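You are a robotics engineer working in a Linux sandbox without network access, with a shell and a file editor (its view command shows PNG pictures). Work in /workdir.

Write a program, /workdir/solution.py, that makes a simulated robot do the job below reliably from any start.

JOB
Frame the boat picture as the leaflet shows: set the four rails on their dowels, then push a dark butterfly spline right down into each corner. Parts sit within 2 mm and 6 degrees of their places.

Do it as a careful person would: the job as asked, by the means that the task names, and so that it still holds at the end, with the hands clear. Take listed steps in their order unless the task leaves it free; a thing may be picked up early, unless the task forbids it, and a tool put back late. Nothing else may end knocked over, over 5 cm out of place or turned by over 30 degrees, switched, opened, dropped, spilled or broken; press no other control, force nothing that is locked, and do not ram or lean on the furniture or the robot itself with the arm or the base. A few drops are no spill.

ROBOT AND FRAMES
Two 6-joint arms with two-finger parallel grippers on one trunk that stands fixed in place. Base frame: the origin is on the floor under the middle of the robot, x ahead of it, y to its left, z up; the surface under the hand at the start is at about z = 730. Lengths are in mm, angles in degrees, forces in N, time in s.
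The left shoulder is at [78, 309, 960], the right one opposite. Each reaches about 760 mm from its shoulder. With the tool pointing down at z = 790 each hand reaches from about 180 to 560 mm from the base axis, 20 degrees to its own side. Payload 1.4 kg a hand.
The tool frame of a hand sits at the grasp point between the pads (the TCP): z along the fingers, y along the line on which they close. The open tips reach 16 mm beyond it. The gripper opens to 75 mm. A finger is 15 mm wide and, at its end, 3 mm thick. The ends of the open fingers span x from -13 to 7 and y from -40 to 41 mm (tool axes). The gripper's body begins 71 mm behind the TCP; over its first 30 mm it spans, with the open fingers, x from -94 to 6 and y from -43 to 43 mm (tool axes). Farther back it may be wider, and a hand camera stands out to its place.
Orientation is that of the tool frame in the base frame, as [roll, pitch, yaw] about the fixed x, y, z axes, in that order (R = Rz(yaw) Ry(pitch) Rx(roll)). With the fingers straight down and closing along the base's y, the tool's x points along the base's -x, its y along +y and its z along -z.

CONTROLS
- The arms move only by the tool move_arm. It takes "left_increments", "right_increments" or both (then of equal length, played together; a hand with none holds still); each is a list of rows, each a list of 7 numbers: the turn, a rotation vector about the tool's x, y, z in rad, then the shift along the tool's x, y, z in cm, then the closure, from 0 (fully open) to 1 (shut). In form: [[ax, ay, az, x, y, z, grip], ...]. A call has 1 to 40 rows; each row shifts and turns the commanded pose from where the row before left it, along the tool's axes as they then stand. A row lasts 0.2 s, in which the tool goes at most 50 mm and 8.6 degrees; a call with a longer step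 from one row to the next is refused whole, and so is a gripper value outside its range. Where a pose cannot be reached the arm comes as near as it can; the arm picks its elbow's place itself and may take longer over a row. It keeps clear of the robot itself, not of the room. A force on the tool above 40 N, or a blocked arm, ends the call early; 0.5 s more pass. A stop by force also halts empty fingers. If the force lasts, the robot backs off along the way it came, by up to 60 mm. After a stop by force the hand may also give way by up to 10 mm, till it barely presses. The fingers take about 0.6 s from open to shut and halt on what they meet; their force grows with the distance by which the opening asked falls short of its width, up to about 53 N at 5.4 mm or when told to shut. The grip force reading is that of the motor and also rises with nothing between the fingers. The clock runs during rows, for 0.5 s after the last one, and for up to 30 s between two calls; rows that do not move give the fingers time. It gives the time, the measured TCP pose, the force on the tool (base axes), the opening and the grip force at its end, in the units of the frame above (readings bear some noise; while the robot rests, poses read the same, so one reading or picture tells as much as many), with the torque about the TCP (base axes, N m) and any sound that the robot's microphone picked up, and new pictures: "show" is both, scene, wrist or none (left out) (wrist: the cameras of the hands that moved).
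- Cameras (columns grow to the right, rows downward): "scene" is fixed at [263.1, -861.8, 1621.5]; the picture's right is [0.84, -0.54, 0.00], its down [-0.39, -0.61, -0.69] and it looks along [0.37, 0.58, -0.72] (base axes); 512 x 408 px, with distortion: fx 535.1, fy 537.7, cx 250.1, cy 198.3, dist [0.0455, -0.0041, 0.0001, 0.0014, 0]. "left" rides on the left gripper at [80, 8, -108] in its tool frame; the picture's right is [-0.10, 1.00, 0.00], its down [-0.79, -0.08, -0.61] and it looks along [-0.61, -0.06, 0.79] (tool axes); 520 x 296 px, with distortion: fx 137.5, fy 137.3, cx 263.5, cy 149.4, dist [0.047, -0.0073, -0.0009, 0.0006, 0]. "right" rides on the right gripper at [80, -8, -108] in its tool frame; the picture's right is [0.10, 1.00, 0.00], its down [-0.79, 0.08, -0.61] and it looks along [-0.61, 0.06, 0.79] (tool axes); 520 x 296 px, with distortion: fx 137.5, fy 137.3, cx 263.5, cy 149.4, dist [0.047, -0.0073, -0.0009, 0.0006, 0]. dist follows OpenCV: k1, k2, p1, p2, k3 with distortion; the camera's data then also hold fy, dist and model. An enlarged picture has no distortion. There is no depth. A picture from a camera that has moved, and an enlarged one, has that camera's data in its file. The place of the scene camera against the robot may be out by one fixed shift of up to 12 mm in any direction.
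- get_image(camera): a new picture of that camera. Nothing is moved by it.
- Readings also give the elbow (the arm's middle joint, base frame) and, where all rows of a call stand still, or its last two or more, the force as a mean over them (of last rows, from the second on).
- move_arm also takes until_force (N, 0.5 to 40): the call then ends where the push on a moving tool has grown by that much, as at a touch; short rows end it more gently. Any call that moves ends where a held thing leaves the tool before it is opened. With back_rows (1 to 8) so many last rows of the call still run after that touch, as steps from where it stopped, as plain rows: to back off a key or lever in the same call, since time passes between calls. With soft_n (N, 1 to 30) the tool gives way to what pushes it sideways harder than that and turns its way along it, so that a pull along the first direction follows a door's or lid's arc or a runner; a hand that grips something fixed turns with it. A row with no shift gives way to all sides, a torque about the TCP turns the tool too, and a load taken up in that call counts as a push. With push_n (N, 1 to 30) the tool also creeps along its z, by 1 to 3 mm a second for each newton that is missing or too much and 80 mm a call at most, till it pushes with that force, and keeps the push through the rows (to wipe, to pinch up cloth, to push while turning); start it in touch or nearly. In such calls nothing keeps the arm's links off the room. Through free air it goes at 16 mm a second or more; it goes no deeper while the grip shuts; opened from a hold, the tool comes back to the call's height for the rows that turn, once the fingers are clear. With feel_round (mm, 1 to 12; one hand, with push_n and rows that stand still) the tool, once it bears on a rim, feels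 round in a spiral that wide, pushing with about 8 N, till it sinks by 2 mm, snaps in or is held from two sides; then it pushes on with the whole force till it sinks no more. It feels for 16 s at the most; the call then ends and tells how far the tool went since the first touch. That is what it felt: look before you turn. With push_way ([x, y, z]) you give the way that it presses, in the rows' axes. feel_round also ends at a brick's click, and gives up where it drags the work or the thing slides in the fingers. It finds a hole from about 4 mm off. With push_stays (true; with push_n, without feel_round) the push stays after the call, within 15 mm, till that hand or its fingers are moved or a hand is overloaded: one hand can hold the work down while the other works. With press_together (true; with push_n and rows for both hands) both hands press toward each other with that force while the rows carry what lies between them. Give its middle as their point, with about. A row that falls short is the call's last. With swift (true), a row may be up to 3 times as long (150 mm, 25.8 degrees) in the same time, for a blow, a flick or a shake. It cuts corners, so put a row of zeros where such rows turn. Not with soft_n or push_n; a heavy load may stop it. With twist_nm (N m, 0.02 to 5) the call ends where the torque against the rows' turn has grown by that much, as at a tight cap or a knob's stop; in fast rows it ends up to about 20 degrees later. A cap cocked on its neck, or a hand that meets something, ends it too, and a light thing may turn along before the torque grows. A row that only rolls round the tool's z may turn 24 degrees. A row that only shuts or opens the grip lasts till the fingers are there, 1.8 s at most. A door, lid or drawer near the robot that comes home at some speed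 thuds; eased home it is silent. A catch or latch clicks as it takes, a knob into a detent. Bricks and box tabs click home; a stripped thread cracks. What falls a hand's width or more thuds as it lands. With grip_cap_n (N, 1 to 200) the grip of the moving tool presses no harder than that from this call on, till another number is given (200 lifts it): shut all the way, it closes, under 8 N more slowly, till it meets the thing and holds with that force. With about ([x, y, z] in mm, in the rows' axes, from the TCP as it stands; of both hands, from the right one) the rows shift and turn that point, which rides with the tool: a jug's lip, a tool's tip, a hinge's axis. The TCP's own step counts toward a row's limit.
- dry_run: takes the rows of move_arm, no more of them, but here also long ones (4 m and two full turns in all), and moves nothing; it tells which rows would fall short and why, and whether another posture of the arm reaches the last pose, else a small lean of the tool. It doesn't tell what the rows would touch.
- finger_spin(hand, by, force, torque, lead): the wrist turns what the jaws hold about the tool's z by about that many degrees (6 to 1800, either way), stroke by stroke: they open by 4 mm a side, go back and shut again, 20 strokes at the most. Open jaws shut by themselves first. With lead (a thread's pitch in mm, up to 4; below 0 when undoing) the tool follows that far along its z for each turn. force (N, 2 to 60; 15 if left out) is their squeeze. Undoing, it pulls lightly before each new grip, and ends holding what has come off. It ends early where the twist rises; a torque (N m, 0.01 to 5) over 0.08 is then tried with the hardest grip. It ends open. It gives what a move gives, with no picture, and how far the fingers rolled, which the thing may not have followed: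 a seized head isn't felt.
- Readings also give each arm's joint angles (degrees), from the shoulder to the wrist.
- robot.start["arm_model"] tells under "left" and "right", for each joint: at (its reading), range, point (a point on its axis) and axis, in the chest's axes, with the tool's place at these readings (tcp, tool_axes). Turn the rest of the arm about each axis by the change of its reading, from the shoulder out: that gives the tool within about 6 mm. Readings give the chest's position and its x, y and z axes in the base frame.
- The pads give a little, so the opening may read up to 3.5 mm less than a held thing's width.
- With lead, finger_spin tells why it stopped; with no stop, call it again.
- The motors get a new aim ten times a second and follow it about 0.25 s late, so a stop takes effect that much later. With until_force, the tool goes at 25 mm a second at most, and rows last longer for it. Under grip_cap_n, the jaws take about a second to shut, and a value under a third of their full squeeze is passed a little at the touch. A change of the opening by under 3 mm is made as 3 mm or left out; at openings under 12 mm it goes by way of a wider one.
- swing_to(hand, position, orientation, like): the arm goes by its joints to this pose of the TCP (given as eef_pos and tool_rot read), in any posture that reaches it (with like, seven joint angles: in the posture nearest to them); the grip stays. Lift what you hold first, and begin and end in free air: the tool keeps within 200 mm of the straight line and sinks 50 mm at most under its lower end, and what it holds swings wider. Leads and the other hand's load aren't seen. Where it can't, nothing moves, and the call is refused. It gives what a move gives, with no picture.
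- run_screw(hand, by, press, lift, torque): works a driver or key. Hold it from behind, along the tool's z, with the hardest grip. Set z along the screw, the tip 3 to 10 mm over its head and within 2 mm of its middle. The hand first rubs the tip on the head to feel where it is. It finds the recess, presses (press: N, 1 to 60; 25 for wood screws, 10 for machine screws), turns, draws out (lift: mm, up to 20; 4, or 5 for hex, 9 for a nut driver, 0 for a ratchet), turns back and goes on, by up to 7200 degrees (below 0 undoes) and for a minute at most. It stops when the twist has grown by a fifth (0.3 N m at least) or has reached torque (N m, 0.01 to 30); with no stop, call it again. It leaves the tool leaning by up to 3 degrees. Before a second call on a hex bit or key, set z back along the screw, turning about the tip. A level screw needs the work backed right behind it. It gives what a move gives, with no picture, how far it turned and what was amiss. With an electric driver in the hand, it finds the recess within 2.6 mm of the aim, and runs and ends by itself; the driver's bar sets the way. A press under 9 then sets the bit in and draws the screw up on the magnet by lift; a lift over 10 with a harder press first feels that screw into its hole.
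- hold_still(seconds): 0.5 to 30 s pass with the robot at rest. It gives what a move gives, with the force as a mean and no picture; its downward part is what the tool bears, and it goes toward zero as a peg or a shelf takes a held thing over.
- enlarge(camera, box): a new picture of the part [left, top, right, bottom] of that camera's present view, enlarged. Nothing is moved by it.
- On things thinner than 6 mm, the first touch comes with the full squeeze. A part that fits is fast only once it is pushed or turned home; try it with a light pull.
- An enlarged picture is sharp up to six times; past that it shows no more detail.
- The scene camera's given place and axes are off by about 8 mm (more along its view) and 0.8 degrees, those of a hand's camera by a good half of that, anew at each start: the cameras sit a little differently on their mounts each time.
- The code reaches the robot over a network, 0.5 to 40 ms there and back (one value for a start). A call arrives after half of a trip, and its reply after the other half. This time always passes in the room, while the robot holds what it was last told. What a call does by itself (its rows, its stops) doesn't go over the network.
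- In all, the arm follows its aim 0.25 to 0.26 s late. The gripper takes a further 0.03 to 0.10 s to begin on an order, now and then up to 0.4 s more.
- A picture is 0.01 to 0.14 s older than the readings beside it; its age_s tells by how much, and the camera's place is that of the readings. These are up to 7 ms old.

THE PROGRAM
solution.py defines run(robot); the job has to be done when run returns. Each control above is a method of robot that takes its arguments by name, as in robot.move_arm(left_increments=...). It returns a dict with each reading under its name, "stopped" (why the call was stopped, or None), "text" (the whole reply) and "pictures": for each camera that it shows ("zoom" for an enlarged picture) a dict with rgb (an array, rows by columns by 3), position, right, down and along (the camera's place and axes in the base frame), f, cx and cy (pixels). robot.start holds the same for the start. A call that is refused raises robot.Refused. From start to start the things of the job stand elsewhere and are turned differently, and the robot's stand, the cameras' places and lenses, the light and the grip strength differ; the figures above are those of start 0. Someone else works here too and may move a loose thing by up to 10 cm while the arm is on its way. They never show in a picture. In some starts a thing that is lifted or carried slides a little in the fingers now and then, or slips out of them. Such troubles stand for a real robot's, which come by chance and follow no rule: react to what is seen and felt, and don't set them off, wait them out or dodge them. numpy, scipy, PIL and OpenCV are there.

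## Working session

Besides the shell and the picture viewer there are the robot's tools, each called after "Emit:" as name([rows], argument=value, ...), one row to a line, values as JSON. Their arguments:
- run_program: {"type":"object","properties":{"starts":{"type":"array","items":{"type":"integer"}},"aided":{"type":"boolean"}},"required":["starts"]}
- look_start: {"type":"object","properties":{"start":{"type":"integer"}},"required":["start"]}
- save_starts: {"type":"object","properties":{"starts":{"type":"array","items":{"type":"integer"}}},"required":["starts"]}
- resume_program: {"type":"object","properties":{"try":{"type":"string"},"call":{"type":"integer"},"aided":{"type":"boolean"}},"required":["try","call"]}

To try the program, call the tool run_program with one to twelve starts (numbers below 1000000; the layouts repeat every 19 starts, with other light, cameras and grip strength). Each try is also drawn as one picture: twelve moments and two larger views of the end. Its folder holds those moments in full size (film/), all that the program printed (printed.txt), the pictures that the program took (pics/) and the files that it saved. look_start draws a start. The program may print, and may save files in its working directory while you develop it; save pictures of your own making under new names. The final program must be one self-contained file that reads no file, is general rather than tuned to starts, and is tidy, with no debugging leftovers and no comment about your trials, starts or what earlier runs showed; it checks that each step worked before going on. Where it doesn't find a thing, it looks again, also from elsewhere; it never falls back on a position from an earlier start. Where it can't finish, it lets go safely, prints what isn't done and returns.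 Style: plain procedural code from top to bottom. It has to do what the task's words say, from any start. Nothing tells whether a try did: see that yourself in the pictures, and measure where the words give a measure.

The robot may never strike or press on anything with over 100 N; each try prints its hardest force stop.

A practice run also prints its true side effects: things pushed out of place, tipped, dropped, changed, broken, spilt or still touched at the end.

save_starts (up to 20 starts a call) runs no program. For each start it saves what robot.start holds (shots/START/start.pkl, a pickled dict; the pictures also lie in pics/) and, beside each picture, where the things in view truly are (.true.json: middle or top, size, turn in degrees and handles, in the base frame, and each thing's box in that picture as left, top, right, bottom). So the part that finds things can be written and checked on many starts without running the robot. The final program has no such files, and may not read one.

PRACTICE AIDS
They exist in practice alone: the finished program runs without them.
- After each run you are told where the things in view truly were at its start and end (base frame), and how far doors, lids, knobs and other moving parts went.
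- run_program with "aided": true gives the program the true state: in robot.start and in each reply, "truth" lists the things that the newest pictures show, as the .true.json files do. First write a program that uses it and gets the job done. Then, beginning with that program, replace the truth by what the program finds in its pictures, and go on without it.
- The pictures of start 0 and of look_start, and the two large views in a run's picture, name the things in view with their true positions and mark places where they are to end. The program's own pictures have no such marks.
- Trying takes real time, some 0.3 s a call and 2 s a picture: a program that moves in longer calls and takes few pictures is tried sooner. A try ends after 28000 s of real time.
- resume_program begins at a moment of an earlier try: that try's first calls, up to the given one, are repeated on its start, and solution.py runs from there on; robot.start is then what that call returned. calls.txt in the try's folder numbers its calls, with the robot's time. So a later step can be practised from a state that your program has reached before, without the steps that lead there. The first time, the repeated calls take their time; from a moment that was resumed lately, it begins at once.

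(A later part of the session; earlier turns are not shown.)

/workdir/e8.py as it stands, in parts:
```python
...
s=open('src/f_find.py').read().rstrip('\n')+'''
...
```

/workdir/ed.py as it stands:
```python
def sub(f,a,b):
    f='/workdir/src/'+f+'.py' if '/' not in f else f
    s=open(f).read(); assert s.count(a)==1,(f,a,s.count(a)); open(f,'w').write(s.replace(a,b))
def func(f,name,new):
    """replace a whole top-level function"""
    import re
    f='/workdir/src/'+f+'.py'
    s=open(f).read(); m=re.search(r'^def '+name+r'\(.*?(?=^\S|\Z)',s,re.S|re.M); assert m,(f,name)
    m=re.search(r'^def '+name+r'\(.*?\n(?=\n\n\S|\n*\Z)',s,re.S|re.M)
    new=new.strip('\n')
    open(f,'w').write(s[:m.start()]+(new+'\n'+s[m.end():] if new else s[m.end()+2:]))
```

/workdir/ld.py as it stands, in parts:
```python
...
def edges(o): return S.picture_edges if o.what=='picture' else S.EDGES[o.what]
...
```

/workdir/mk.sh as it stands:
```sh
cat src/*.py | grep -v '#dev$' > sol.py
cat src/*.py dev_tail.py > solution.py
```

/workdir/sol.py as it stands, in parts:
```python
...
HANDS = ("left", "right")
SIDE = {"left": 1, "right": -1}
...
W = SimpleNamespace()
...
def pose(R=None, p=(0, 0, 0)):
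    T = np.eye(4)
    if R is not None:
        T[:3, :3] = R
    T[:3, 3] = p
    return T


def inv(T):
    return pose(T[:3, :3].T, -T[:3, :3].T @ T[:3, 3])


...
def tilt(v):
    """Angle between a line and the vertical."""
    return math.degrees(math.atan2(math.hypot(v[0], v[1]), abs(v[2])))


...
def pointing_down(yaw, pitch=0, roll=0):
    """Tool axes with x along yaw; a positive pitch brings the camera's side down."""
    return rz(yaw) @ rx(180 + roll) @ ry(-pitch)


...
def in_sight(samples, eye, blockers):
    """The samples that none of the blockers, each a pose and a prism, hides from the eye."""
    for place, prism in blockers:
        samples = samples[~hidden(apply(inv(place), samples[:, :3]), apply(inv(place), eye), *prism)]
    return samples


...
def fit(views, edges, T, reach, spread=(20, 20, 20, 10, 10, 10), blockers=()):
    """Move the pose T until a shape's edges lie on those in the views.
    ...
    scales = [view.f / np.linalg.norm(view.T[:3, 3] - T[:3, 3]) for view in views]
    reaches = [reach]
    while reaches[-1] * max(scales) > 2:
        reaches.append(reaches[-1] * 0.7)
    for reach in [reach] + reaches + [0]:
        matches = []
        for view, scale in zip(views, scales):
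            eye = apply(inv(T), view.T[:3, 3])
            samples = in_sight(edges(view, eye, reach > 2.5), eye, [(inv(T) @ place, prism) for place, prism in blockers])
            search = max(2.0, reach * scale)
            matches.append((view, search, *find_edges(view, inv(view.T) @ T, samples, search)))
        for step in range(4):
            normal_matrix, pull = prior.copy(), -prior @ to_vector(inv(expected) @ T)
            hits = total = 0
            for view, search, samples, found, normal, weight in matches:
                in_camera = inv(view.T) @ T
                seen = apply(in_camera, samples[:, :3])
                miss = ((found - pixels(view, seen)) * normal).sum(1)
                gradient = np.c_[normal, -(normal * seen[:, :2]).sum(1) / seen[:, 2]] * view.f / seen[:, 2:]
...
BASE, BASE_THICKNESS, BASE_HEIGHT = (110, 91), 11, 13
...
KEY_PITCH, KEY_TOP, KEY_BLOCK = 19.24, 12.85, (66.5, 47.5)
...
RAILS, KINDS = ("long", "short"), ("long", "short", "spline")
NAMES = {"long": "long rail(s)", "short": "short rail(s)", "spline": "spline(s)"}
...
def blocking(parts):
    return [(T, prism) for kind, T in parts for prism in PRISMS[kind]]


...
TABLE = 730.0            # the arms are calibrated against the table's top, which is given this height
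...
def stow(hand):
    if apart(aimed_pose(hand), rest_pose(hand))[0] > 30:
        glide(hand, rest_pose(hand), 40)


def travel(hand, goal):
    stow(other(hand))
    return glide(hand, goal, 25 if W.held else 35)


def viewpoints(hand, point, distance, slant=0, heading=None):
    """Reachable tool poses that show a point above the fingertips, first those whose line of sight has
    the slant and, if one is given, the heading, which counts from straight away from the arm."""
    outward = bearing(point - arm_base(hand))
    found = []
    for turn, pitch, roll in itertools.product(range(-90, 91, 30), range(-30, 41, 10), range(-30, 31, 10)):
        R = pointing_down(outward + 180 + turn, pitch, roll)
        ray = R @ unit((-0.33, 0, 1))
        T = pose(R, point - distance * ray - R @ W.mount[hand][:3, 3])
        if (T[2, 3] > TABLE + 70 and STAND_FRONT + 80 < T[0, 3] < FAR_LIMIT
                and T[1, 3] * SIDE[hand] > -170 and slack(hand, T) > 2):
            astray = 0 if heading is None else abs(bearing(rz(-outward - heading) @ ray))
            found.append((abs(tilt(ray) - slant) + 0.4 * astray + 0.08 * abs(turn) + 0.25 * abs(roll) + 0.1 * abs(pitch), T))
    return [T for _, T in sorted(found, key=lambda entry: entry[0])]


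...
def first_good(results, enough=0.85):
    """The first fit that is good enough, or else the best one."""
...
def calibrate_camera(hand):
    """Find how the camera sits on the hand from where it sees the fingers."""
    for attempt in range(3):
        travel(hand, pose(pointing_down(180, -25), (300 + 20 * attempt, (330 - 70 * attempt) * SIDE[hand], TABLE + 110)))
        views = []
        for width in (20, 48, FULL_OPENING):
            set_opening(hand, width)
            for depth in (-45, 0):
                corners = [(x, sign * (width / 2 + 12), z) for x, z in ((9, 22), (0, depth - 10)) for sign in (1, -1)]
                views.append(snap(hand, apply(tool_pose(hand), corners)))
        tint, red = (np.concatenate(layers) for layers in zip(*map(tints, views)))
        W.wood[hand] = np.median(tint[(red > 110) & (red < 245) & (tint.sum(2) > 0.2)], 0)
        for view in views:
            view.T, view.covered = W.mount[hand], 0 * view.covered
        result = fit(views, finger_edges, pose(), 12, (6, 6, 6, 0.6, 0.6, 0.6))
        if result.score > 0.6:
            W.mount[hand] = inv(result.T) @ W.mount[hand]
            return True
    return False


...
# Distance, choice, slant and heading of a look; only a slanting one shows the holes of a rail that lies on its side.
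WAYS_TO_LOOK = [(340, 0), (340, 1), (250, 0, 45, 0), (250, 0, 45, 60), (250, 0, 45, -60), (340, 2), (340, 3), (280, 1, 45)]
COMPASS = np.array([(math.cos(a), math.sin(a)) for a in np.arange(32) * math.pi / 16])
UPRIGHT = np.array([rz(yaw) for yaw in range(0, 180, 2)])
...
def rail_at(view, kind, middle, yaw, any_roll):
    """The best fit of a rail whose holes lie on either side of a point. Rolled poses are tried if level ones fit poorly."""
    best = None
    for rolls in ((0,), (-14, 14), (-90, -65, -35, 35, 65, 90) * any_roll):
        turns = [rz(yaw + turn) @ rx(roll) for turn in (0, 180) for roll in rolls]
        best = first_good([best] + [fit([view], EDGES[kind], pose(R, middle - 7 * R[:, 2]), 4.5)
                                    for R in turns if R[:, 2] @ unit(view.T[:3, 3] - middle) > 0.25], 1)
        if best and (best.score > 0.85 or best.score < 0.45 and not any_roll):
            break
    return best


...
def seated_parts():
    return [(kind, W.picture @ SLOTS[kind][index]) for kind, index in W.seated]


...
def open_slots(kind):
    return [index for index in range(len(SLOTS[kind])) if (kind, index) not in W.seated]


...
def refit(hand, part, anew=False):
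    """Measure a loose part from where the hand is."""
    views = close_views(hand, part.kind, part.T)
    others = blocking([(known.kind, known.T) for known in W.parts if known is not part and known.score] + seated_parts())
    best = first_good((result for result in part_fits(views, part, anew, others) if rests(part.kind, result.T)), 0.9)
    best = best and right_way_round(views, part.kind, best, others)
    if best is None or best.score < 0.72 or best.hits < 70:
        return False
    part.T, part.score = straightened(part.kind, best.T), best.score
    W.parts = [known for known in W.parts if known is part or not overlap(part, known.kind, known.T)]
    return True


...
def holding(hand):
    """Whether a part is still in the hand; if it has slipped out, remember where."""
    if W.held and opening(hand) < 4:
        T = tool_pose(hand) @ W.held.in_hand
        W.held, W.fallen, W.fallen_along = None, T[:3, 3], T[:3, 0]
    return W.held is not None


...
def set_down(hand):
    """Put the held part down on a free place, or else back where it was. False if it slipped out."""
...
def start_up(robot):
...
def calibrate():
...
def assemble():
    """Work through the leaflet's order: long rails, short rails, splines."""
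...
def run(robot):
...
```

```bash
cd /workdir; cat src/g_plan.py
```

```text
# ---------------------------------------------------------------- planning

# The finger's solid, slice by slice: z, its back edge, its front edge and its thickness.
FINGER_SLICES = [(16, 3, 4.5, 3), (14, -3.5, 4.5, 3.3), (12, -10.4, 4.5, 3.6), (8, -13.5, 4.6, 4.3), (3, -17.7, 4.7, 5.1),
                 (-4, -23.5, 5, 6.2), (-13, -31, 5.1, 7.8), (-25, -41, 5.3, 13), (-40, -53, 5.5, 19), (-60, -68, 5.5, 27)]
FINGER_POINTS = np.array([(x, y, z) for z, back, front, thickness in FINGER_SLICES
                          for x in np.linspace(back, front, 6) for y in (0, thickness)])
BODY_POINTS = np.array([(x, y, -68) for x in np.linspace(-94, 6, 6) for y in np.linspace(-48, 48, 5)]
                       + list(itertools.product((64, 96), (-24, 0, 24), (-92, -124))), float)
STAND = (pose(None, (STAND_FRONT - 100, 0, TABLE + 130)), (100, 700, 42))
HOVER = 42
TRAIL = 220      # towed by a dowel, the picture swings in behind it like a cart of this length


def obstacles(*without):
    """Boxes, as pose and half size, for all that is known to stand on the table, and for the robot's stand."""
    boxes = [STAND, (W.picture, (*MAT, MAT_TOP)), (raised(W.picture, -10), (*BASE, 10)), (W.picture, (*KEY_BLOCK, KEY_TOP))]
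    boxes += [(W.picture @ pose(None, (*centre, 0)), (3, 3, DOWEL_TOP)) for centre in DOWELS]
    boxes += [(T, (BOARD_HALF, BOARD_HALF, BOARD_HEIGHT / 2)) for T in W.boards]
    boxes += [(T, HALF_SIZE[kind]) for kind, T in seated_parts()]
    return boxes + [part_box(part) for part in W.parts if not any(part is left_out for left_out in without)]


def part_box(part):
    return part.T, HALF_SIZE[part.kind] if part.score else (13, 13, 16)


def ground_box(part):
    """The rectangle that a part covers, seen from above."""
    return pose(rz(bearing(part.T[:, 0])), part.T[:3, 3]), HALF_SIZE[part.kind][:2] if part.kind in RAILS else (12, 12)


def distances(points, T, half):
    """How far points are from a box; below zero inside it."""
    beyond = abs((points - T[:3, 3]) @ T[:3, :3])[..., :len(half)] - half
    return np.linalg.norm(np.maximum(beyond, 0), axis=-1) + np.minimum(beyond.max(-1), 0)


def clearance(tool, width, boxes):
    """The least distance of a hand from the table and the boxes."""
    points = apply(tool, np.vstack([finger(FINGER_POINTS, 1, width), finger(FINGER_POINTS, -1, width), BODY_POINTS]))
    near = [box for box in boxes if distances(tool[:3, 3], *box) < 170]
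    return min([points[:, 2].min() - TABLE] + [distances(points, *box).min() for box in near])


def within_reach(hand, tool, spare=2):
    return slack(hand, tool) > spare and slack(hand, raised(tool, HOVER)) > spare - 3


def tips_at(R, pitch, width, point):
    """The tool pose whose pads lie on either side of a point, with the lowest fingertip at its height."""
    T = pose(R, point - R @ (-2.5 + 0.07 * pitch, 0, 12))
    tips = apply(T, np.vstack([finger(FINGER_OUTLINE[1:4], sign, width) for sign in (1, -1)]))
    return raised(T, point[2] - tips[:, 2].min())


def grips(part):
    """Ways to hold a loose part, the plainest first; if it proves hard to take, also more askew and in a shuffled order.
    An exact one is fit for putting the part in."""
    T, rail = part.T, part.kind in RAILS
    if rail:
        reach = HALF_SIZE[part.kind][0] - 42
        leans = (0, 3, -3, 6, -6, 10, -10) + (20, -20, 32, -32) * (part.attempts > 4)
        ways = itertools.product((1, 2), (0, 8, 16, 24, 32, -8, -16, -24), leans, (0, 12, -12, 24, -24, 45, -45, reach, -reach))
    else:
        ways = itertools.product(range(3), sorted((*range(-36, 37, 6), 39), key=abs), (0, 4, -4), (0,))
    found = []
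    for (axis, pitch, lean, along), sign in itertools.product(ways, (1, -1)):
        closing, width = sign * T[:3, axis], 2 * HALF_SIZE[part.kind][axis]
        slope = math.degrees(math.asin(np.clip(closing[2], -1, 1)))
        if abs(slope) > (46 if rail else 30) or abs(lean) > 10 and abs(lean - slope) > abs(slope):
            continue
        height = HALF_SIZE[part.kind][3 - axis] if rail else np.ptp(apply(T, SPLINE_CORNERS)[:, 2]) / 2
        R = pointing_down(bearing(closing) + 90, pitch, lean - slope)
        point = apply(T, (along, 0, 0)) + (0, 0, max(3.7 - height, height - 12) - 0.07 * abs(lean) * rail)
        cost = 0.25 * abs(pitch) * (1 + (pitch < 0)) + 1.5 * abs(lean) + 0.2 * abs(along) + 10 * (axis - rail)
        found.append(SimpleNamespace(
            hold=inv(T) @ tips_at(R, pitch, width, point), axis=axis, width=width,
            cost=cost + W.dice.uniform(0, 4 * np.clip(part.attempts - 3, 0, 5)),
            exact=abs(lean) <= 4 and abs(along) < 25 and axis == rail and (not rail or -1 < pitch < 20)))
    return sorted(found, key=lambda grip: grip.cost)


def squeezed(in_hand, axis):
    """A part's pose in the hand once the pads have centred it and squared it up."""
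    return pose(lined_up(in_hand[:3, :3], axis, (0, 1, 0)), in_hand[:3, 3] * (1, 0, 1))


def sunk(part):
    """By how much a part seems to lie below its ground, which shows the arm's error in height there."""
    on_board = any(distances(part.T[:3, 3], board, (BOARD_HALF - 8,) * 2) < 0 for board in W.boards)
    return max(TABLE + BOARD_HEIGHT * on_board - corners_of(part.kind, part.T)[:, 2].min(), 0)


def usable_grips(hand, part):
    """The grips that the hand can take, each with the widest opening that there is room for.
    If the part proves hard to take, the fingers may graze what stands beside it."""
    boxes, error, room = obstacles(part), sunk(part), np.clip(5 - 0.6 * part.attempts, -3, 1.5)
    for grip in grips(part):
        tool = part.T @ grip.hold
        if within_reach(hand, tool):
            grip.opening = next((grip.width + extra for extra in (16, 10) if all(
                clearance(raised(tool, error), width, boxes) > room for width in (grip.width, grip.width + extra))), None)
            if grip.opening:
                grip.in_hand = squeezed(inv(grip.hold), grip.axis)
                yield grip


def turned_ways(kind, T):
    """The poses at which a part looks as it does at T."""
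    turns = (np.eye(3), rz(180), rx(180), ry(180)) if kind == "spline" else (np.eye(3),)
    return [T @ pose(R) for R in turns]


def share_of_slots(hand, kind):
    """The open slots that fall to a hand: as many as it has parts for, and those most to its side."""
    def lead(index):
        point = apply(W.picture, SLOTS[kind][index][:3, 3])
        return beyond_base(hand, point) - beyond_base(other(hand), point)

    others = sum(nearer_hand(part.T[:3, 3]) != hand for part in loose(kind))
    return sorted(open_slots(kind), key=lead)[:max(1, len(open_slots(kind)) - others)]


def way_in(hand, kind, in_hand, width, margin):
    """The index of the slot that suits a held part best, and the part's pose in the hand as it goes in."""
    found = []
    for index, turned in itertools.product(share_of_slots(hand, kind), turned_ways(kind, in_hand)):
        tool = W.picture @ SLOTS[kind][index] @ inv(turned)
        if (tool[2, 2] < -0.78 and within_reach(hand, tool, 5 * margin - 1)
                and clearance(raised(tool, 7 if kind == "spline" else 1), width + 7, obstacles()) > 2 * margin - 1.7):
            found.append((slack(hand, tool), index, turned))
    return max(found, key=lambda entry: entry[0])[1:] if found else None


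def grip_for_slot(hand, part):
    """A grip with which a part can go straight into its slot."""
    return next((grip for grip in usable_grips(hand, part)
                 if grip.exact and way_in(hand, part.kind, grip.in_hand, grip.width, margin=1)), None)


def footprint(kind, T, margin):
    x, y, z = HALF_SIZE[kind] + margin
    return apply(T, ring(rectangle(x, y), -z + margin, 8, trim=0)[:, :3])


def free_places(hand, kind, part=None):
    """Poses for a part on level ground near an arm, well away from all else, the handiest first."""
    found = []
    crowd = [part_box(known) for known in W.parts if known is not part] + [(W.picture, np.add(BASE, 25))]
    for x, y, yaw in itertools.product(range(260, 560, 20), range(150, 450, 25), (0, 25, -25)):
        point = np.array([x, y * SIDE[hand], TABLE + HALF_SIZE[kind][2]])
        T = pose(rz(bearing(point - arm_base(hand)) + 90 + yaw), point)
        rim = footprint(kind, T, 10)
        on_board = any(distances(rim, board, (BOARD_HALF,) * 2).max() < 0 for board in W.boards)
        columns, rows = ((footprint(kind, T, 40)[:, :2] - MAP_CORNER) / MAP_CELL).astype(int).T
        on_table = ((W.surface[rows, columns] != 0).mean() > 0.9 and rim[:, 0].min() > STAND_FRONT + 40
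                    and all(distances(rim, board, (BOARD_HALF,) * 2).min() > 6 for board in W.boards))
        room = min(distances(np.vstack([rim, point]), *box).min() for box in crowd)
        if (on_board or on_table) and room > 20 and beyond_base(hand, point) < 480:
            towpath = max(250 - abs(rim[:, 1]).min(), 0) * on_table
            cost = 0.2 * abs(beyond_base(hand, point) - 330) + 0.4 * abs(yaw) + max(60 - room, 0) + towpath
            found.append((cost, raised(T, BOARD_HEIGHT * on_board)))
    return [T for _, T in sorted(found, key=lambda entry: entry[0])]


def way_down(hand, kind, in_hand, width, places, part=None):
    """The tool pose that sets a held part down at one of the places, as nearly the right way up as the hand
    can turn it, so that it tips the rest of the way. Also gives the part's tilt there."""
    boxes, up = obstacles(part), in_hand[:3, 2]
    if kind in RAILS:
        pitch, most_roll, spins = -math.atan(in_hand[2, 0] / in_hand[0, 0]), 40, (0, 180)
    else:
        up = up * (-np.sign(up[2]) or 1)
        pitch, most_roll, spins = math.atan2(-up[0], -up[2]), 15, (0, 180, 90, 270)
    pitch, roll = np.degrees([pitch, math.atan2(up[1], math.hypot(up[0], up[2]))])
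    for place, spin in itertools.product(places[:25], spins):
        R = pointing_down(bearing(place[:, 0]) + spin, np.clip(pitch, -36, 39), np.clip(roll, -most_roll, most_roll))
        tool = pose(R, place[:3, 3] - R @ in_hand[:3, 3])
        tool = raised(tool, place[2, 3] - HALF_SIZE[kind][2] - corners_of(kind, tool @ in_hand)[:, 2].min())
        if within_reach(hand, tool, 4) and clearance(tool, width + 12, boxes) > 1:
            return tool, tilt(R @ up)
    return None


def grip_for_setting_aside(hand, part):
    """A grip with which a part can be set down elsewhere, the right way up if possible."""
    places, best = free_places(hand, part.kind, part), (math.inf, None)
    for grip in usable_grips(hand, part):
        if grip.cost > best[0]:
            break
        way = way_down(hand, part.kind, grip.in_hand, grip.width, places, part)
        if way and grip.cost + 3 * way[1] < best[0]:
            best = (grip.cost + 3 * way[1], grip)
    return best[1]


def hooks(hand, rail):
    """A pose of the shut fingers, leaning outward, that hooks behind a far rail; and the way to pull.
    A rail that has tipped over a board's edge climbs back only if it is pulled by its upper end."""
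    outward = unit(flat(rail.T[:3, 3] - arm_base(hand)))
    across = unit(np.cross((0, 0, 1), rail.T[:3, 0]))
    away, boxes, found = across * np.sign(across @ outward), obstacles(rail), []
    corner = max(rectangle(14, 7), key=lambda corner: (away + (0, 0, 1)) @ rail.T[:3, 1:3] @ corner)
    best_place, error = 72 * np.sign(rail.T[2, 0]) * (tilt(rail.T[:3, 2]) > 2.5), sunk(rail)
    for along, lean, pitch, flip in itertools.product(range(-72, 73, 8), range(15, 46, 3), (0, -12, 12, 24), (1, -1)):
        edge = apply(rail.T, (along, *corner))
        low = max(edge[2] - 9.5, TABLE + BOARD_HEIGHT + 3.5 - error)
        behind = 8 + (edge[2] - low) * math.tan(math.radians(lean + 9))
        tool = tips_at(pointing_down(bearing(away) + 90 * flip, pitch, -lean * flip), pitch, 0,
                       flat(edge) + away * behind + (0, 0, low))
        if edge[2] - low > 3.5 and within_reach(hand, tool, 1):
            found.append((0.5 * abs(along - best_place) + lean + 0.3 * abs(pitch) - 2 * (edge[2] - low)
                          + 0.1 * abs(motor_angles(hand, tool)[5]), tool))
    return next(((tool, -unit(away + outward)) for _, tool in sorted(found, key=lambda entry: entry[0])
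                 if clearance(raised(tool, error), 0, boxes) > 1.5), None)


def in_the_way(rail, shift, room):
    """The parts that a rail would come too near if it slid by a shift."""
    swept = np.vstack([footprint(rail.kind, shifted(rail.T, s * shift), 0) for s in np.linspace(0.3, 1, 4)])
    return [part for part in W.parts if part is not rail and distances(swept, *ground_box(part)).min() < room]


def awkwardness(centres, yaws):
    """By how many mm the open slots would be too far from their arms, or too near the stand,
    with the picture at each of these places."""
    c, s, worst = np.cos(yaws)[:, None], np.sin(yaws)[:, None], np.full(len(yaws), -50.0)
    for kind in KINDS:
        if open_slots(kind):
            u, v = np.array([SLOTS[kind][index][:2, 3] for index in open_slots(kind)]).T
            x, y = centres[:, :1] + c * u - s * v, centres[:, 1:2] + s * u + c * v
            left, right = (np.hypot(x - arm_base(hand)[0], y - arm_base(hand)[1]) for hand in HANDS)
            sides = [nearer_hand(part.T[:3, 3]) for part in loose(kind)]
            share = np.clip(len(u) // 2, min(sides.count("left"), len(u)), max(len(u) - sides.count("right"), 0))
            far = np.where((left - right).argsort(1).argsort(1) < share, left, right) - 490
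            worst = np.maximum(worst, np.maximum(far, STAND_FRONT + 100 - x).max(1))
    return worst


def present_awkwardness():
    return awkwardness(W.picture[None, :2, 3], np.radians([bearing(W.picture[:, 0])]))[0]


def towing_holds():
    """For each hand, the best hold on each free dowel and each seated rail: hand, hold in the
    picture's frame, the handle's place there and its width."""
    handles = [(np.r_[centre, 4.2], 6, None) for centre in DOWELS
               if all(distances(apply(W.picture, (*centre, 7)), T, HALF_SIZE[kind]) > 0 for kind, T in seated_parts())]
    handles += [(SLOTS[kind][index][:3, 3] - (0, 0, 2.5), 28, SLOTS[kind][index]) for kind, index in W.seated if kind in RAILS]
    for hand, (handle, width, slot) in itertools.product(HANDS, handles):
        point = apply(W.picture, handle)
        boxes = [box for box in obstacles() if distances(point + (0, 0, 3), *box) > 0]
        yaws = ([bearing(point - arm_base(hand)) + 180 + turn for turn in (0, 25, -25, 50, -50)] if slot is None
                else [bearing((W.picture @ slot)[:, 0]) + turn for turn in (0, 180)])
        for pitch, yaw in itertools.product((*range(0, 43, 6), 46), yaws):
            tool = tips_at(pointing_down(yaw, pitch), pitch, width, point)
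            if within_reach(hand, tool, 4) and clearance(tool, width + 14, boxes) > 1:
                yield SimpleNamespace(hand=hand, hold=inv(W.picture) @ tool, handle=handle, width=width, pitch=pitch)
                break


def plan_towing():
    """The straight pull that brings the picture best within reach."""
    best, yaw = None, math.radians(bearing(W.picture[:, 0]))
    outline = ring(rectangle(*BASE), 0, 16, trim=0)
    outline = outline[:, 0] + 1j * outline[:, 1]
    for hold in towing_holds():
        start, handle = apply(W.picture, hold.handle), complex(*hold.handle[:2])
        ends = np.array([complex(x, y) for x in range(270, 480, 12) for y in range(-216, 217, 12)])
        pulls = ends - complex(*start[:2])
        askew = np.angle(handle * np.exp(1j * yaw) * pulls.conj())
        keep = (abs(askew) < 1.7) & (abs(pulls) > 10) & (abs(ends - complex(*arm_base(hold.hand)[:2])) < 480)
        if not keep.any():
            continue
        pulls, askew, share = pulls[keep, None], askew[keep, None], np.linspace(0, 1, 10)
        trail = TRAIL if hold.width < 10 else math.inf
        yaws = yaw - askew + 2 * np.arctan(np.tan(askew / 2) * np.exp(-abs(pulls) * share / trail))
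        centres = complex(*start[:2]) + pulls * share - handle * np.exp(1j * yaws)
        rims = centres[..., None] + outline * np.exp(1j * yaws)[..., None]
        rims = np.stack([rims.real, rims.imag, 0 * rims.real], -1)
        awkward = awkwardness(np.c_[centres[:, -1].real, centres[:, -1].imag], yaws[:, -1])
        cost = awkward + 0.03 * abs(pulls[:, 0]) + 0.15 * hold.pitch + 3 * abs(askew[:, 0])
        for board in W.boards:
            gaps = distances(rims, board, (BOARD_HALF,) * 2).min(2)
            cost += 2.5 * np.maximum(np.minimum(gaps[:, 0], 12) - gaps.min(1), 0)
        struck = np.zeros((len(pulls), len(W.parts)), bool)
        for number, part in enumerate(W.parts):
            gaps = distances(rims, *ground_box(part)).min(2)
            struck[:, number] = gaps.min(1) < np.minimum(gaps[:, 0] - 1, 18)
            cost += struck[:, number] * (40 if part.kind in RAILS else 5)
        index = cost.argmin()
        if best is None or cost[index] < best.cost:
            best = SimpleNamespace(**vars(hold), cost=cost[index], gain=present_awkwardness() - awkward[index],
                                   pull=np.r_[pulls[index].real, pulls[index].imag, 0],
                                   struck=list(itertools.compress(W.parts, struck[index])))
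            best.end = [centres[index, -1].real, centres[index, -1].imag, math.degrees(yaws[index, -1]), awkward[index]]  #dev
    return best
```

```bash
cd /workdir; cat src/h_do.py src/z_run.py dev_tail.py
```

```text
# ---------------------------------------------------------------- handling

MITRE_ROOM = 0.45     # a short rail goes in this far outward, to clear the long rails' ends


def grasp(hand, goal, width):
    """Lower the open fingers round a thing and shut them. True if they hold something of its width."""
    if not (settle(hand, raised(goal, 17), 1.5) and settle(hand, goal, 1)):
        return False
    set_opening(hand, 0)
    note("  shut", opening(hand), width, (tool_pose(hand) - goal)[:3, 3], W.now[hand + "_contact_force"])  #dev
    return width - 6 < opening(hand) < width + 4


def let_go(hand, width):
    """Open the fingers and draw them up along their pads, so as not to lift what leans on them."""
    set_opening(hand, width)
    W.held, closing = None, aimed_pose(hand)[:3, 1]
    push(hand, HOVER * unit((0, 0, 1) - closing[2] * closing))


def tow_picture(plan):
    """Pull the picture some way toward where both arms can work on it, after clearing its way."""
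    note("tow", plan.hand, plan.pitch, plan.cost, plan.gain, plan.pull, plan.handle, len(plan.struck), plan.end)  #dev
    if plan.struck:
        clear_one_of(plan.struck)
        return
    hand, W.tows = plan.hand, W.tows + 1
    set_opening(hand, plan.width + 14)
    if travel(hand, raised(W.picture @ plan.hold, HOVER)) and see_picture(hand):
        goal = W.picture @ plan.hold
        pull = plan.pull * min(1, (150 - 2 * plan.pitch) / np.linalg.norm(plan.pull))
        while np.linalg.norm(pull) > 10 and (clearance(shifted(goal, pull), plan.width, [STAND]) < 0
                                             or not within_reach(hand, shifted(goal, pull), 0)):
            pull *= 0.9
        if grasp(hand, goal, plan.width):
            slide(hand, pull)
            W.picture = shifted(W.picture, flat((tool_pose(hand) - goal)[:3, 3]))
            W.place += 1
        let_go(hand, plan.width + 14)
    find_picture(hand)
    look_around(hand, W.picture[:3, 3] - (110, 0, 0))


def measure_grip(views):
    """Fit the held part, which may have slid in the fingers. False if it isn't seen."""
    held, tool = W.held, views[0].tool
    rail = held.kind in RAILS
    guesses = (tool @ pose(ry(turn), (along, 0, down)) @ held.in_hand for along, down, turn in itertools.product(
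        (0, -7, 7, -14, 14) if rail else (0, -3, 3), (0, 4), (0, -10, 10, -22, 22)))
    best = first_good(itertools.chain(
        [fit(views, EDGES[held.kind], tool @ held.in_hand, 2.5 if rail else 1.5, (9, 9, 9, 2, 5, 5))],
        (fit(views, EDGES[held.kind], guess, 4 if rail else 2) for guess in guesses)))
    note("    in hand", best.score, best.hits, to_vector(inv(held.in_hand) @ inv(tool) @ best.T) * DEG)  #dev
    if best.score > 0.65:
        held.in_hand = inv(tool) @ best.T
    return best.score > 0.65


def sits_still(views):
    """Whether the held part is as it was in the fingers. Against a dark pocket a spline's
    distance can't be told, so only a change across the line of sight counts."""
    if W.held.kind in RAILS:
        return measure_grip(views)
    expected = views[0].tool @ W.held.in_hand
    result = fit(views, EDGES["spline"], expected, 1.5, (1, 1, 1, 2, 5, 5))
    aside = np.cross((result.T - expected)[:3, 3], unit((expected - views[0].T)[:3, 3]))
    note("    still", result.score, result.hits, np.linalg.norm(aside), to_vector(inv(expected) @ result.T) * DEG)  #dev
    return result.score > 0.62 and np.linalg.norm(aside) < 0.6


def holding(hand):
    """Whether a part is still in the hand; if it has slipped out, remember where."""
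    if W.held and opening(hand) < 4:
        note("LOST", tool_pose(hand)[:3, 3])  #dev
        T = tool_pose(hand) @ W.held.in_hand
        W.held, W.fallen, W.fallen_along = None, T[:3, 3], T[:3, 0]
    return W.held is not None


def held_views(hand, margin):
    return close_views(hand, W.held.kind, tool_pose(hand) @ W.held.in_hand, margin)


def pick_up(hand, part, grip):
    """Take a loose part with a grip and lift it. True if it is in the hand."""
    note("pick", hand, part.kind, part.T[:3, 3], grip.cost, grip.opening, to_vector(pose(rx(180)) @ grip.hold) * DEG)  #dev
    set_opening(hand, grip.opening)
    planned = part.T
    if not (travel(hand, raised(part.T @ grip.hold, HOVER)) and refit(hand, part)):
        return False
    goal = pose(rz(bearing((part.T @ grip.hold)[:, 1]) - bearing((planned @ grip.hold)[:, 1])) @ planned[:3, :3],
                part.T[:3, 3]) @ grip.hold
    distance, angle = apart(part.T, planned)
    if distance > 12 or angle > 40 or slack(hand, goal) < -3:
        return False
    if not grasp(hand, goal, grip.width):
        let_go(hand, grip.opening)
        return False
    forget(part)
    W.held = SimpleNamespace(hand=hand, kind=part.kind, in_hand=squeezed(inv(tool_pose(hand)) @ part.T, grip.axis),
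                             width=grip.width, origin=goal, attempts=part.attempts)
    lift(hand, HOVER + 10)
    if holding(hand):
        measure_grip(held_views(hand, 10))
    return holding(hand)


def set_down(hand):
    """Put the held part down on a free place, or else back where it was. False if it slipped out."""
    held, blocked = W.held, []
    for attempt in range(7):
        places = [T for T in free_places(hand, held.kind) if all(apart(T, tried)[0] > 40 for tried in blocked)]
        way = way_down(hand, held.kind, held.in_hand, held.width, places)
        goal = way[0] if way else held.origin
        there = apart(aimed_pose(hand), raised(goal, HOVER))[0] < 15
        arrived = travel(hand, raised(goal, HOVER))
        if not holding(hand):
            return False
        if not arrived:
            continue
        if not there and attempt < 3:
            point = (goal @ held.in_hand)[:3, 3]
            measure_grip(held_views(hand, 10))
            take_stock(snap(hand, square(point, 130)), point, 130)
            continue
        note("set down", (goal @ held.in_hand)[:3, 3], way and way[1])  #dev
        if settle(hand, raised(goal, 10), 1.5) and settle(hand, raised(goal, 1), 1.5):
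            lift(hand, -2.5)
        if (tool_pose(hand) - goal)[2, 3] < 5 or attempt == 6:
            break
        blocked.append(goal @ held.in_hand)
        lift(hand, HOVER)
    if not holding(hand):
        return False
    T = tool_pose(hand) @ held.in_hand
    if held.kind in RAILS and tilt(T[:3, 2]) > 30:
        W.fallen = T[:3, 3]
    else:
        W.parts.append(SimpleNamespace(kind=held.kind, T=straightened(held.kind, T), score=0.5, attempts=held.attempts))
    let_go(hand, held.width + 12)
    return True


def misplacement(kind, T, slot):
    """How far a part's holes, or the corners of its foot, are beside and above their places in a slot."""
    probes = np.array([(sign * HOLE_AT.get(kind, 10), 0, -HALF_SIZE[kind][2]) for sign in (1, -1)])
    off = apply(inv(slot) @ T, probes) - probes
    return np.linalg.norm(off[:, :2], axis=1).max(), off[:, 2].min(), off[:, 2].max()


def line_up(hand, slot):
    """Steer the held part by sight as it sinks toward its slot; going one way only keeps the joints'
    friction steady. Gives the slot's pose once the part hangs right over it, or None."""
    low = (tool_pose(hand) @ W.held.in_hand - W.picture @ slot)[2, 3]
    for step in range(18):
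        if low < DOWEL_TOP + 1.5:
            lift(hand, 13)
            low += 11
        height = low - max(2.2, 0.55 * (low - 17))
        if not (nudge(hand, raised(W.picture @ slot, height) @ inv(W.held.in_hand)) and holding(hand)):
            return None
        views = held_views(hand, 30)
        result = sits_still(views) and first_good(fit_picture(views, W.picture, reach) for reach in (5, 2.4))
        if not result:
            return None
        level = rz(bearing(result.T[:, 0]))
        W.picture = pose(level, apply(result.T, slot[:3, 3]) - level @ slot[:3, 3])
        beside, low, _ = misplacement(W.held.kind, views[0].tool @ W.held.in_hand, W.picture @ slot)
        note("   line up", beside, low, to_vector(inv(W.picture @ slot) @ views[0].tool @ W.held.in_hand) * DEG)  #dev
        if beside < 0.65 + 0.03 * step and low < 21.5:
            return W.picture @ slot
    return None


def lower_into(hand, target):
    """Let the lined-up part down into its slot. False if it stands on the rim instead."""
    def height():
        return (tool_pose(hand) @ W.held.in_hand - target)[2, 3]

    tips = apply(tool_pose(hand), FINGER_OUTLINE)[:, 2].min() - height() - W.picture[2, 3]
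    end = max(DOWEL_TOP + 1.5 - tips, 0) if W.held.kind == "spline" else -0.5
    for goal in (9, 8, end, end, end):
        aim = (aimed_pose(hand) - tool_pose(hand))[2, 3]
        if height() > goal + 1.5 and aim > -6.5 and not lift(hand, max(goal - height(), -10), 2):
            return False
        note("   lower", to_vector(inv(target) @ tool_pose(hand) @ W.held.in_hand) * DEG, (aimed_pose(hand) - tool_pose(hand))[:3, 3], W.now[hand + "_contact_force"])  #dev
        if goal == 8 and height() > 11.5:
            return False
    return height() < max(end + 3, 6)


def put_in(hand):
    """Put the held part into a slot. Gives the slot's index, or None with the part perhaps still held."""
    kind = W.held.kind
    for _ in range(7):
        way = holding(hand) and way_in(hand, kind, W.held.in_hand, W.held.width, margin=0)
        if not way:
            return None
        index, W.held.in_hand = way
        slot = SLOTS[kind][index] @ pose(None, (0, MITRE_ROOM * (kind == "short"), 0))
        note("put in", kind, index)  #dev
        if not (travel(hand, raised(W.picture @ slot, HOVER) @ inv(W.held.in_hand)) and holding(hand)):
            continue
        if not see_picture(hand):
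            find_picture(hand)
            continue
        if not measure_grip(held_views(hand, 10)):
            continue
        target = line_up(hand, slot)
        if target is not None and lower_into(hand, target) or not holding(hand):
            let_go(hand, 2 * HALF_SIZE[kind][int(kind in RAILS)] + 7)
            return index
        lift(hand, 25)
    return None


def inspect(hand, kind, index):
    """Measure a part in its slot from where the hand is: its pose and its misplacement, or None."""
    views = close_views(hand, kind, W.picture @ SLOTS[kind][index], 30)
    picture = first_good(fit_picture(views, W.picture, reach) for reach in (5, 2.4))
    if picture is None:
        return None
    slot = picture.T @ SLOTS[kind][index]
    blockers = blocking([(other_kind, picture.T @ SLOTS[other_kind][at]) for other_kind, at in W.seated - {(kind, index)}])
    best = first_good((fit(views, EDGES[kind], raised(slot, height), 2.4 if kind in RAILS else 1.5, (9, 9, 9, 2, 5, 5),
                           blockers) for height in (0, 3, 7, 11, 14)), 0.9)
    best = right_way_round(views, kind, best, blockers)
    if kind == "spline":      # its distance shows less well than that it stands in line with its pocket
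        ray = unit((best.T - views[0].T)[:3, 3])
        best.T = shifted(best.T, ray * np.clip(flat((slot - best.T)[:3, 3]) @ ray / (1.02 - ray[2] ** 2), -7, 7))
    note("inspect", kind, index, best.score, best.hits, misplacement(kind, best.T, slot), to_vector(inv(slot) @ best.T) * DEG, tilt((best.T - views[0].T)[:3, 3]))  #dev
    return (best.T, *misplacement(kind, best.T, slot)) if best.score > 0.6 else None


def press(hand, kind, index, proud, newtons):
    """Push a part that stands proud of its slot straight down with the shut fingertips. True if it took the force."""
    slot, options = W.picture @ SLOTS[kind][index], []
    top = raised(slot, HALF_SIZE[kind][2] + proud)[:3, 3]
    for pitch, turn in itertools.product(range(-24, 25, 8), range(0, 360, 30)):
        tool = tips_at(pointing_down(bearing(slot[:, 1]) + turn, pitch), pitch, 0, top)
        if within_reach(hand, tool, 4) and clearance(tool, 0, [STAND]) > 0:
            options.append((abs(pitch + 6) + 40 * bool(turn % 180) + 0.1 * apart(tool, aimed_pose(hand))[1], tool))
    if not options:
        return False
    hold = inv(W.picture) @ min(options, key=lambda entry: entry[0])[1]
    set_opening(hand, 0)
    if not (travel(hand, raised(W.picture @ hold, 30)) and see_picture(hand)):
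        return False
    goal, force = W.picture @ hold, 0
    if settle(hand, raised(goal, 12), 2) and settle(hand, raised(goal, 4), 1.5):
        idle = W.now[hand + "_contact_force"][2]
        for _ in range(3 + int(newtons / 3 + proud / 2)):
            aside = flat((goal - tool_pose(hand))[:3, 3])
            if force > newtons or not push(hand, 0.4 * aside - (0, 0, 3), 1.5):
                break
            force = W.now[hand + "_contact_force"][2] - idle
            note("  pressed", (tool_pose(hand) - goal)[:3, 3], apart(tool_pose(hand), goal)[1], (aimed_pose(hand) - goal)[:3, 3], W.now[hand + "_contact_force"])  #dev
    lift(hand, HOVER + 10)
    return force > newtons


def confirm(hand, kind, index, looking=True):
    """Check that a part sits right down in its slot; looking tells whether the hand is over it already.
    A spline is pushed home first, and so is a rail that stands proud, harder each time.
    A part that still doesn't sit is a loose one again."""
    last, pushes = None, 0
    W.seated.add((kind, index))
    for attempt in range(5):
        if attempt or not looking:
            look_at(hand, apply(W.picture, SLOTS[kind][index][:3, 3]), 200, attempt - looking, slant=32)
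        found = inspect(hand, kind, index) if see_picture(hand) or find_picture(hand) else None
        if found is None:
            continue
        last, beside, low, high = found
        if beside < 1.8 and high < 1.5 and (kind in RAILS or (kind, index) in W.pushed):
            return True
        if beside < 2.5 and low < 12.5 and attempt < 4 and press(hand, kind, index, max(low, 0), 16 + 4 * pushes):
            W.pushed.add((kind, index))
            pushes += 1
    W.seated.discard((kind, index))
    W.pushed.discard((kind, index))
    if last is None:
        W.fallen = apply(W.picture, SLOTS[kind][index][:3, 3])
    else:
        W.parts.append(SimpleNamespace(kind=kind, T=last, score=0.5, attempts=0))
    return False


def rake(hand, rail):
    """Pull a rail that is beyond grasping toward the arm, after clearing its way."""
    hook = hooks(hand, rail)
    if hook is None:
        return False
    tool, way = hook
    length = np.clip(beyond_base(hand, rail.T[:3, 3]) - 525, 30, 100)
    while length > 25 and in_the_way(rail, way * length, 19):
        length -= 4
    blockers = in_the_way(rail, way * length, 19)
    note("rake", rail.T[:3, 3], tilt(tool[:3, 2]), length, way, len(blockers))  #dev
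    if blockers:
        return clear_one_of(blockers)
    set_opening(hand, 0)
    planned = rail.T
    if not (travel(hand, raised(tool, HOVER)) and refit(hand, rail)) or apart(rail.T, planned)[0] > 10:
        return False
    goal = shifted(tool, (rail.T - planned)[:3, 3])
    if settle(hand, raised(goal, 16), 1.5) and settle(hand, goal, 1.2):
        slide(hand, way * (length + 8))
        push(hand, -5 * way)
    lift(hand, HOVER)
    forget(rail)
    look_around(hand, planned[:3, 3] + way * length)
    find_boards()
    return True


def hand_for(part):
    """The hand on a part's side; the hands take turns at a stubborn part that both can reach."""
    hand = nearer_hand(part.T[:3, 3])
    if part.attempts > 2 and part.attempts % 2 and beyond_base(other(hand), part.T[:3, 3]) < 560:
        return other(hand)
    return hand


def clear_away(part):
    """Move a part to a free place near its arm, standing as it should."""
    hand = hand_for(part)
    grip = grip_for_setting_aside(hand, part)
    if grip is not None:
        return pick_up(hand, part, grip) and set_down(hand)
    if part.kind in RAILS and beyond_base(hand, part.T[:3, 3]) > 525:
        return rake(hand, part)
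    neighbours = [known for known in W.parts if known is not part and distances(part.T[:3, 3], *part_box(known)) < 60]
    for known in neighbours:
        grip = examine(known) and grip_for_setting_aside(hand, known)
        if grip:
            return pick_up(hand, known, grip) and set_down(hand)
    return False


def clear_one_of(parts):
    part = min(parts, key=lambda part: part.attempts)
    part.attempts += 1
    return examine(part) and clear_away(part)


def work_on(part, due):
    """Put a loose part in if it is due and can go straight there; else bring it to where it can."""
    part.attempts += 1
    if not examine(part):
        return
    hand = hand_for(part)
    for index in open_slots(part.kind):
        offs = [misplacement(part.kind, T, W.picture @ SLOTS[part.kind][index]) for T in turned_ways(part.kind, part.T)]
        if any(beside < 2.5 and high < 4 for beside, _, high in offs):
            forget(part)
            confirm(hand, part.kind, index, looking=False)
            return
    grip = grip_for_slot(hand, part) if due else None
    if grip is None:
        clear_away(part)
    elif pick_up(hand, part, grip):
        index = put_in(hand)
        if index is not None:
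            confirm(hand, part.kind, index)
        elif holding(hand):
            set_down(hand)


# ---------------------------------------------------------------- the job

def start_up(robot):
    W.__dict__.clear()
    W.robot, W.now = robot, robot.start
    W.chest = np.array(robot.start["chest position"], float)
    W.picture, W.sightings, W.place, W.misfit, W.tows = None, [], 0, 0, 0
    W.parts, W.seated, W.pushed, W.held = [], set(), set(), None
    W.fallen, W.fallen_along = None, np.zeros(3)
    W.boards, W.mistakes, W.surveys, W.surface = [], [], 0, np.zeros(MAP_SHAPE, np.float32)
    W.errors, W.unseat, W.aim, W.closure, W.mount, W.wood = {}, {}, {}, {}, {}, {}
    W.straightest = dict.fromkeys(HANDS, STRAIGHTEST)
    W.dice = np.random.default_rng(0)
    for hand in HANDS:
        set_errors(hand, np.zeros(11))
        W.aim[hand], W.closure[hand] = read_pose(hand), 0.0
        W.mount[hand] = inv(read_pose(hand)) @ camera_pose(robot.start["pictures"][hand])


def calibrate():
    if not all(calibrate_camera(hand) for hand in HANDS):
        print("The hand cameras could not be calibrated.")
        return False
    for hand in HANDS:
        if not find_picture(hand, sight_picture):
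            print("The boat picture was not found.")
            return False
        calibrate_arm(hand, 6)
    return True


def bring_picture_near(stuck):
    """Tow the picture if that helps. False if it stays where it is."""
    tolerance = -50 if stuck else 27 if W.seated else 15
    plan = plan_towing() if present_awkwardness() > tolerance and W.tows < 16 else None
    if plan is None or plan.gain < 6:
        return False
    tow_picture(plan)
    return True


def all_sit():
    """Look once more at each part in its slot."""
    def middle(slot):
        return apply(W.picture, SLOTS[slot[0]][slot[1]][:3, 3])

    return all(confirm(nearer_hand(middle(slot)), *slot, looking=False)
               for slot in sorted(W.seated, key=lambda slot: middle(slot)[1]))


def assemble():
    """Work through the leaflet's order: long rails, short rails, splines."""
    calibrated_near = False
    for _ in range(70):
        due = next((kind for kind in KINDS if open_slots(kind)), None)
        if due is None:
            if all_sit():
                return
        elif W.fallen is not None:
            point, W.fallen = W.fallen, None
            for way in range(5):
                search_near(point, way)
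        elif not loose(due) or (lacking() and W.surveys < 2):
            if W.surveys > 7:
                return
            survey()
        else:
            strays = [part for part in W.parts if part.score and on_the_picture(part) and part.attempts < 8]
            part = min(strays or loose(due), key=lambda part: (part.attempts // 4, -part.T[1, 3]))
            if not strays and bring_picture_near(stuck=part.attempts > 4):
                continue
            if not calibrated_near:
                calibrated_near = True
                for hand in HANDS:
                    calibrate_arm(hand, 4)
            work_on(part, part.kind == due)


def run(robot):
    start_up(robot)
    if calibrate():
        assemble()
    if W.held and holding(W.held.hand):
        set_down(W.held.hand)
    for hand in HANDS:
        stow(hand)
    missing = [f"{len(open_slots(kind))} {NAMES[kind]}" for kind in KINDS if open_slots(kind)]
    print("Not in place: " + ", ".join(missing) + "." if missing else "The picture is framed.")


# ---- development wrapper
import pickle, traceback, time as _time
np.set_printoptions(precision=1, suppress=True, linewidth=200, legacy='1.25')
DEG = np.array([1, 1, 1, 57.3, 57.3, 57.3])
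NOTES = []
def _r(a):
    if isinstance(a, (float, np.floating)): return round(float(a), 2)
    if isinstance(a, (list, tuple)): return [_r(b) for b in a]
    if isinstance(a, np.ndarray): return _r(a.round(1).tolist())
    return a
def note(*a):
    NOTES.append(f"{len(getattr(W.robot, 'log', [])) - 1 if not hasattr(W.robot, 'i') else W.robot.i} " + " ".join(str(_r(b)) for b in a))
    if ECHO: print(NOTES[-1])
ECHO = False
_run = run
class _Spy:
    def __init__(s, r):
        s.r = r; s.start = r.start; s.Refused = r.Refused; s.log = [('start', {}, r.start)]
    def __getattr__(s, n):
        if n == 'i': raise AttributeError
        def f(**k):
            a = getattr(s.r, n)(**k); s.log.append((n, k, a))
            if a.get('stopped'): note('STOPPED', a['stopped'])
            return a
        return f
def run(robot):
    spy = _Spy(robot); t = _time.process_time(); NOTES.clear()
    try:
        _run(spy)
    except Exception:
        print(traceback.format_exc()[-600:])
    finally:
        pickle.dump(spy.log, open('log.pkl', 'wb'))
        open('notes.txt', 'w').write("\n".join(NOTES) + "\n")
        print('calls', len(spy.log), 'cpu', round(_time.process_time() - t), 't', W.now['t'])
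```

```bash
cd /workdir; python - <<'E'
from ed import *
func('z_run','run','''def run(robot):
    start_up(robot)
    try:
        if calibrate():
            assemble()
    except Exception as error:
        print(f"The work ended early: {error!r}")
    if W.held and holding(W.held.hand):
        set_down(W.held.hand)
    for hand in HANDS:
        stow(hand)
    missing = [f"{len(open_slots(kind))} {NAMES[kind]}" for kind in KINDS if open_slots(kind)]
    print("Not in place: " + ", ".join(missing) + "." if missing else "The picture is framed.")
''')
E
sh mk.sh; tail -22 sol.py; cat > lint.py <<'E'
import ast, builtins, re, sys, symtable
src=open('sol.py').read(); t=ast.parse(src)
loads=[n.id for n in ast.walk(t) if isinstance(n,ast.Name) and isinstance(n.ctx,ast.Load)]
top=[]
for n in t.body:
    if isinstance(n,ast.FunctionDef): top.append(n.name)
    elif isinstance(n,ast.Assign): top+=[m.id for g in n.targets for m in ast.walk(g) if isinstance(m,ast.Name)]
    elif isinstance(n,(ast.Import,ast.ImportFrom)): top+=[(a.asname or a.name) for a in n.names]
print('unused top:',[x for x in top if x not in loads], 'dups:',{x for x in top if top.count(x)>1})
for f in ast.walk(t):
    if isinstance(f,ast.FunctionDef):
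        st={n.id for n in ast.walk(f) if isinstance(n,ast.Name) and isinstance(n.ctx,ast.Store)}|{a.arg for a in f.args.args}
        ld={n.id for n in ast.walk(f) if isinstance(n,ast.Name) and isinstance(n.ctx,ast.Load)}
        if st-ld-{'_'}: print('unused in',f.name,st-ld-{'_'})
        if st&set(top): print('shadows in',f.name,st&set(top))
def walk(s):
    for y in s.get_symbols():
        if y.is_global() and y.is_referenced() and y.get_name() not in top and not hasattr(builtins,y.get_name()): print('undefined',y.get_name(),s.get_name())
    for c in s.get_children(): walk(c)
walk(symtable.symtable(src,'s','exec'))
st={n.attr for n in ast.walk(t) if isinstance(n,ast.Attribute) and isinstance(n.ctx,ast.Store)}|{k.arg for n in ast.walk(t) if isinstance(n,ast.Call) and getattr(n.func,'id','')=='SimpleNamespace' for k in n.keywords}
ld={n.attr for n in ast.walk(t) if isinstance(n,ast.Attribute) and isinstance(n.ctx,ast.Load)}
print('attrs never read',st-ld)
print('lines',src.count('\n'),'longest',max(map(len,src.split('\n'))), 'over 120:',sum(len(l)>120 for l in src.split('\n')))
print(re.findall(r'.*(?:note\(|#dev|open\(|truth|trial|pickle).*',src))
E
python lint.py; awk 'length>120 {print FNR": "length}' sol.py | tr '\n' ' '
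```

```text
            if not strays and bring_picture_near(stuck=part.attempts > 4):
                continue
            if not calibrated_near:
                calibrated_near = True
                for hand in HANDS:
                    calibrate_arm(hand, 4)
            work_on(part, part.kind == due)


def run(robot):
    start_up(robot)
    try:
        if calibrate():
            assemble()
    except Exception as error:
        print(f"The work ended early: {error!r}")
    if W.held and holding(W.held.hand):
        set_down(W.held.hand)
    for hand in HANDS:
        stow(hand)
    missing = [f"{len(open_slots(kind))} {NAMES[kind]}" for kind in KINDS if open_slots(kind)]
    print("Not in place: " + ", ".join(missing) + "." if missing else "The picture is framed.")
unused top: ['run'] dups: set()
unused in picture_edges {'view'}
unused in finger_edges {'coarse', 'eye'}
undefined x top
undefined y top
undefined z top
undefined sx top
undefined sy top
undefined i top
undefined j top
undefined a top
undefined kind top
undefined yaw top
undefined pitch top
undefined roll top
undefined back top
undefined front top
undefined thickness top
attrs never read {None}
lines 1960 longest 128 over 120: 14
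[]
502: 122 705: 125 814: 121 909: 123 936: 124 1150: 121 1217: 122 1218: 122 1230: 124 1271: 121 1277: 128 1316: 122 1463: 127 1727: 123 
```

```bash
cd /workdir; cp sol.py /tmp/before.py; python - <<'E'
from ed import *
sub('c_cam','''            samples = in_sight(edges(view, eye, reach > 2.5), eye, [(inv(T) @ place, prism) for place, prism in blockers])
''','''            samples = in_sight(edges(view, eye, reach > 2.5), eye,
                               [(inv(T) @ place, prism) for place, prism in blockers])
''')
sub('e_look','''            found.append((abs(tilt(ray) - slant) + 0.4 * astray + 0.08 * abs(turn) + 0.25 * abs(roll) + 0.1 * abs(pitch), T))
''','''            found.append((abs(tilt(ray) - slant) + 0.4 * astray
                          + 0.08 * abs(turn) + 0.25 * abs(roll) + 0.1 * abs(pitch), T))
''')
sub('e_look','''        travel(hand, pose(pointing_down(180, -25), (300 + 20 * attempt, (330 - 70 * attempt) * SIDE[hand], TABLE + 110)))
''','''        travel(hand, pose(pointing_down(180, -25),
                          (300 + 20 * attempt, (330 - 70 * attempt) * SIDE[hand], TABLE + 110)))
''')
sub('f_find','''(250, 0, 45, -60), (340, 2)''','''(250, 0, 45, -60),
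                (340, 2)''')
sub('f_find','''        best = first_good([best] + [fit(''','''        best = first_good([best] + [fit(''')
sub('f_find','''    others = blocking([(known.kind, known.T) for known in W.parts if known is not part and known.score] + seated_parts())
''','''    others = blocking([(known.kind, known.T) for known in W.parts if known is not part and known.score]
                      + seated_parts())
''')
sub('g_plan','''(8, -13.5, 4.6, 4.3), (3, -17.7, 4.7, 5.1),
                 (-4, -23.5, 5, 6.2), (-13, -31, 5.1, 7.8), (-25, -41, 5.3, 13), (-40,''','''(8, -13.5, 4.6, 4.3),
                 (3, -17.7, 4.7, 5.1), (-4, -23.5, 5, 6.2), (-13, -31, 5.1, 7.8), (-25, -41, 5.3, 13),
                 (-40,''')
sub('g_plan','''(*BASE, 10)), (W.picture, (*KEY_BLOCK''','''(*BASE, 10)),
             (W.picture, (*KEY_BLOCK''')
sub('g_plan','''    """Ways to hold a loose part, the plainest first; if it proves hard to take, also more askew and in a shuffled order.
    An exact one is fit for putting the part in."""''','''    """Ways to hold a loose part, the plainest first; if it proves hard to take, also more askew
    and in a shuffled order. An exact one is fit for putting the part in."""''')
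sub('g_plan','''-24), leans, (0, 12,''','''-24), leans,
                                 (0, 12,''')
E
sh mk.sh; awk 'length>120 {print FNR": "$0}' sol.py
```

```text
940:     """The best fit of a rail whose holes lie on either side of a point. Rolled poses are tried if level ones fit poorly."""
1324:                 clearance(raised(tool, error), width, boxes) > room for width in (grip.width, grip.width + extra))), None)
1471:     handles += [(SLOTS[kind][index][:3, 3] - (0, 0, 2.5), 28, SLOTS[kind][index]) for kind, index in W.seated if kind in RAILS]
1735:     blockers = blocking([(other_kind, picture.T @ SLOTS[other_kind][at]) for other_kind, at in W.seated - {(kind, index)}])
```

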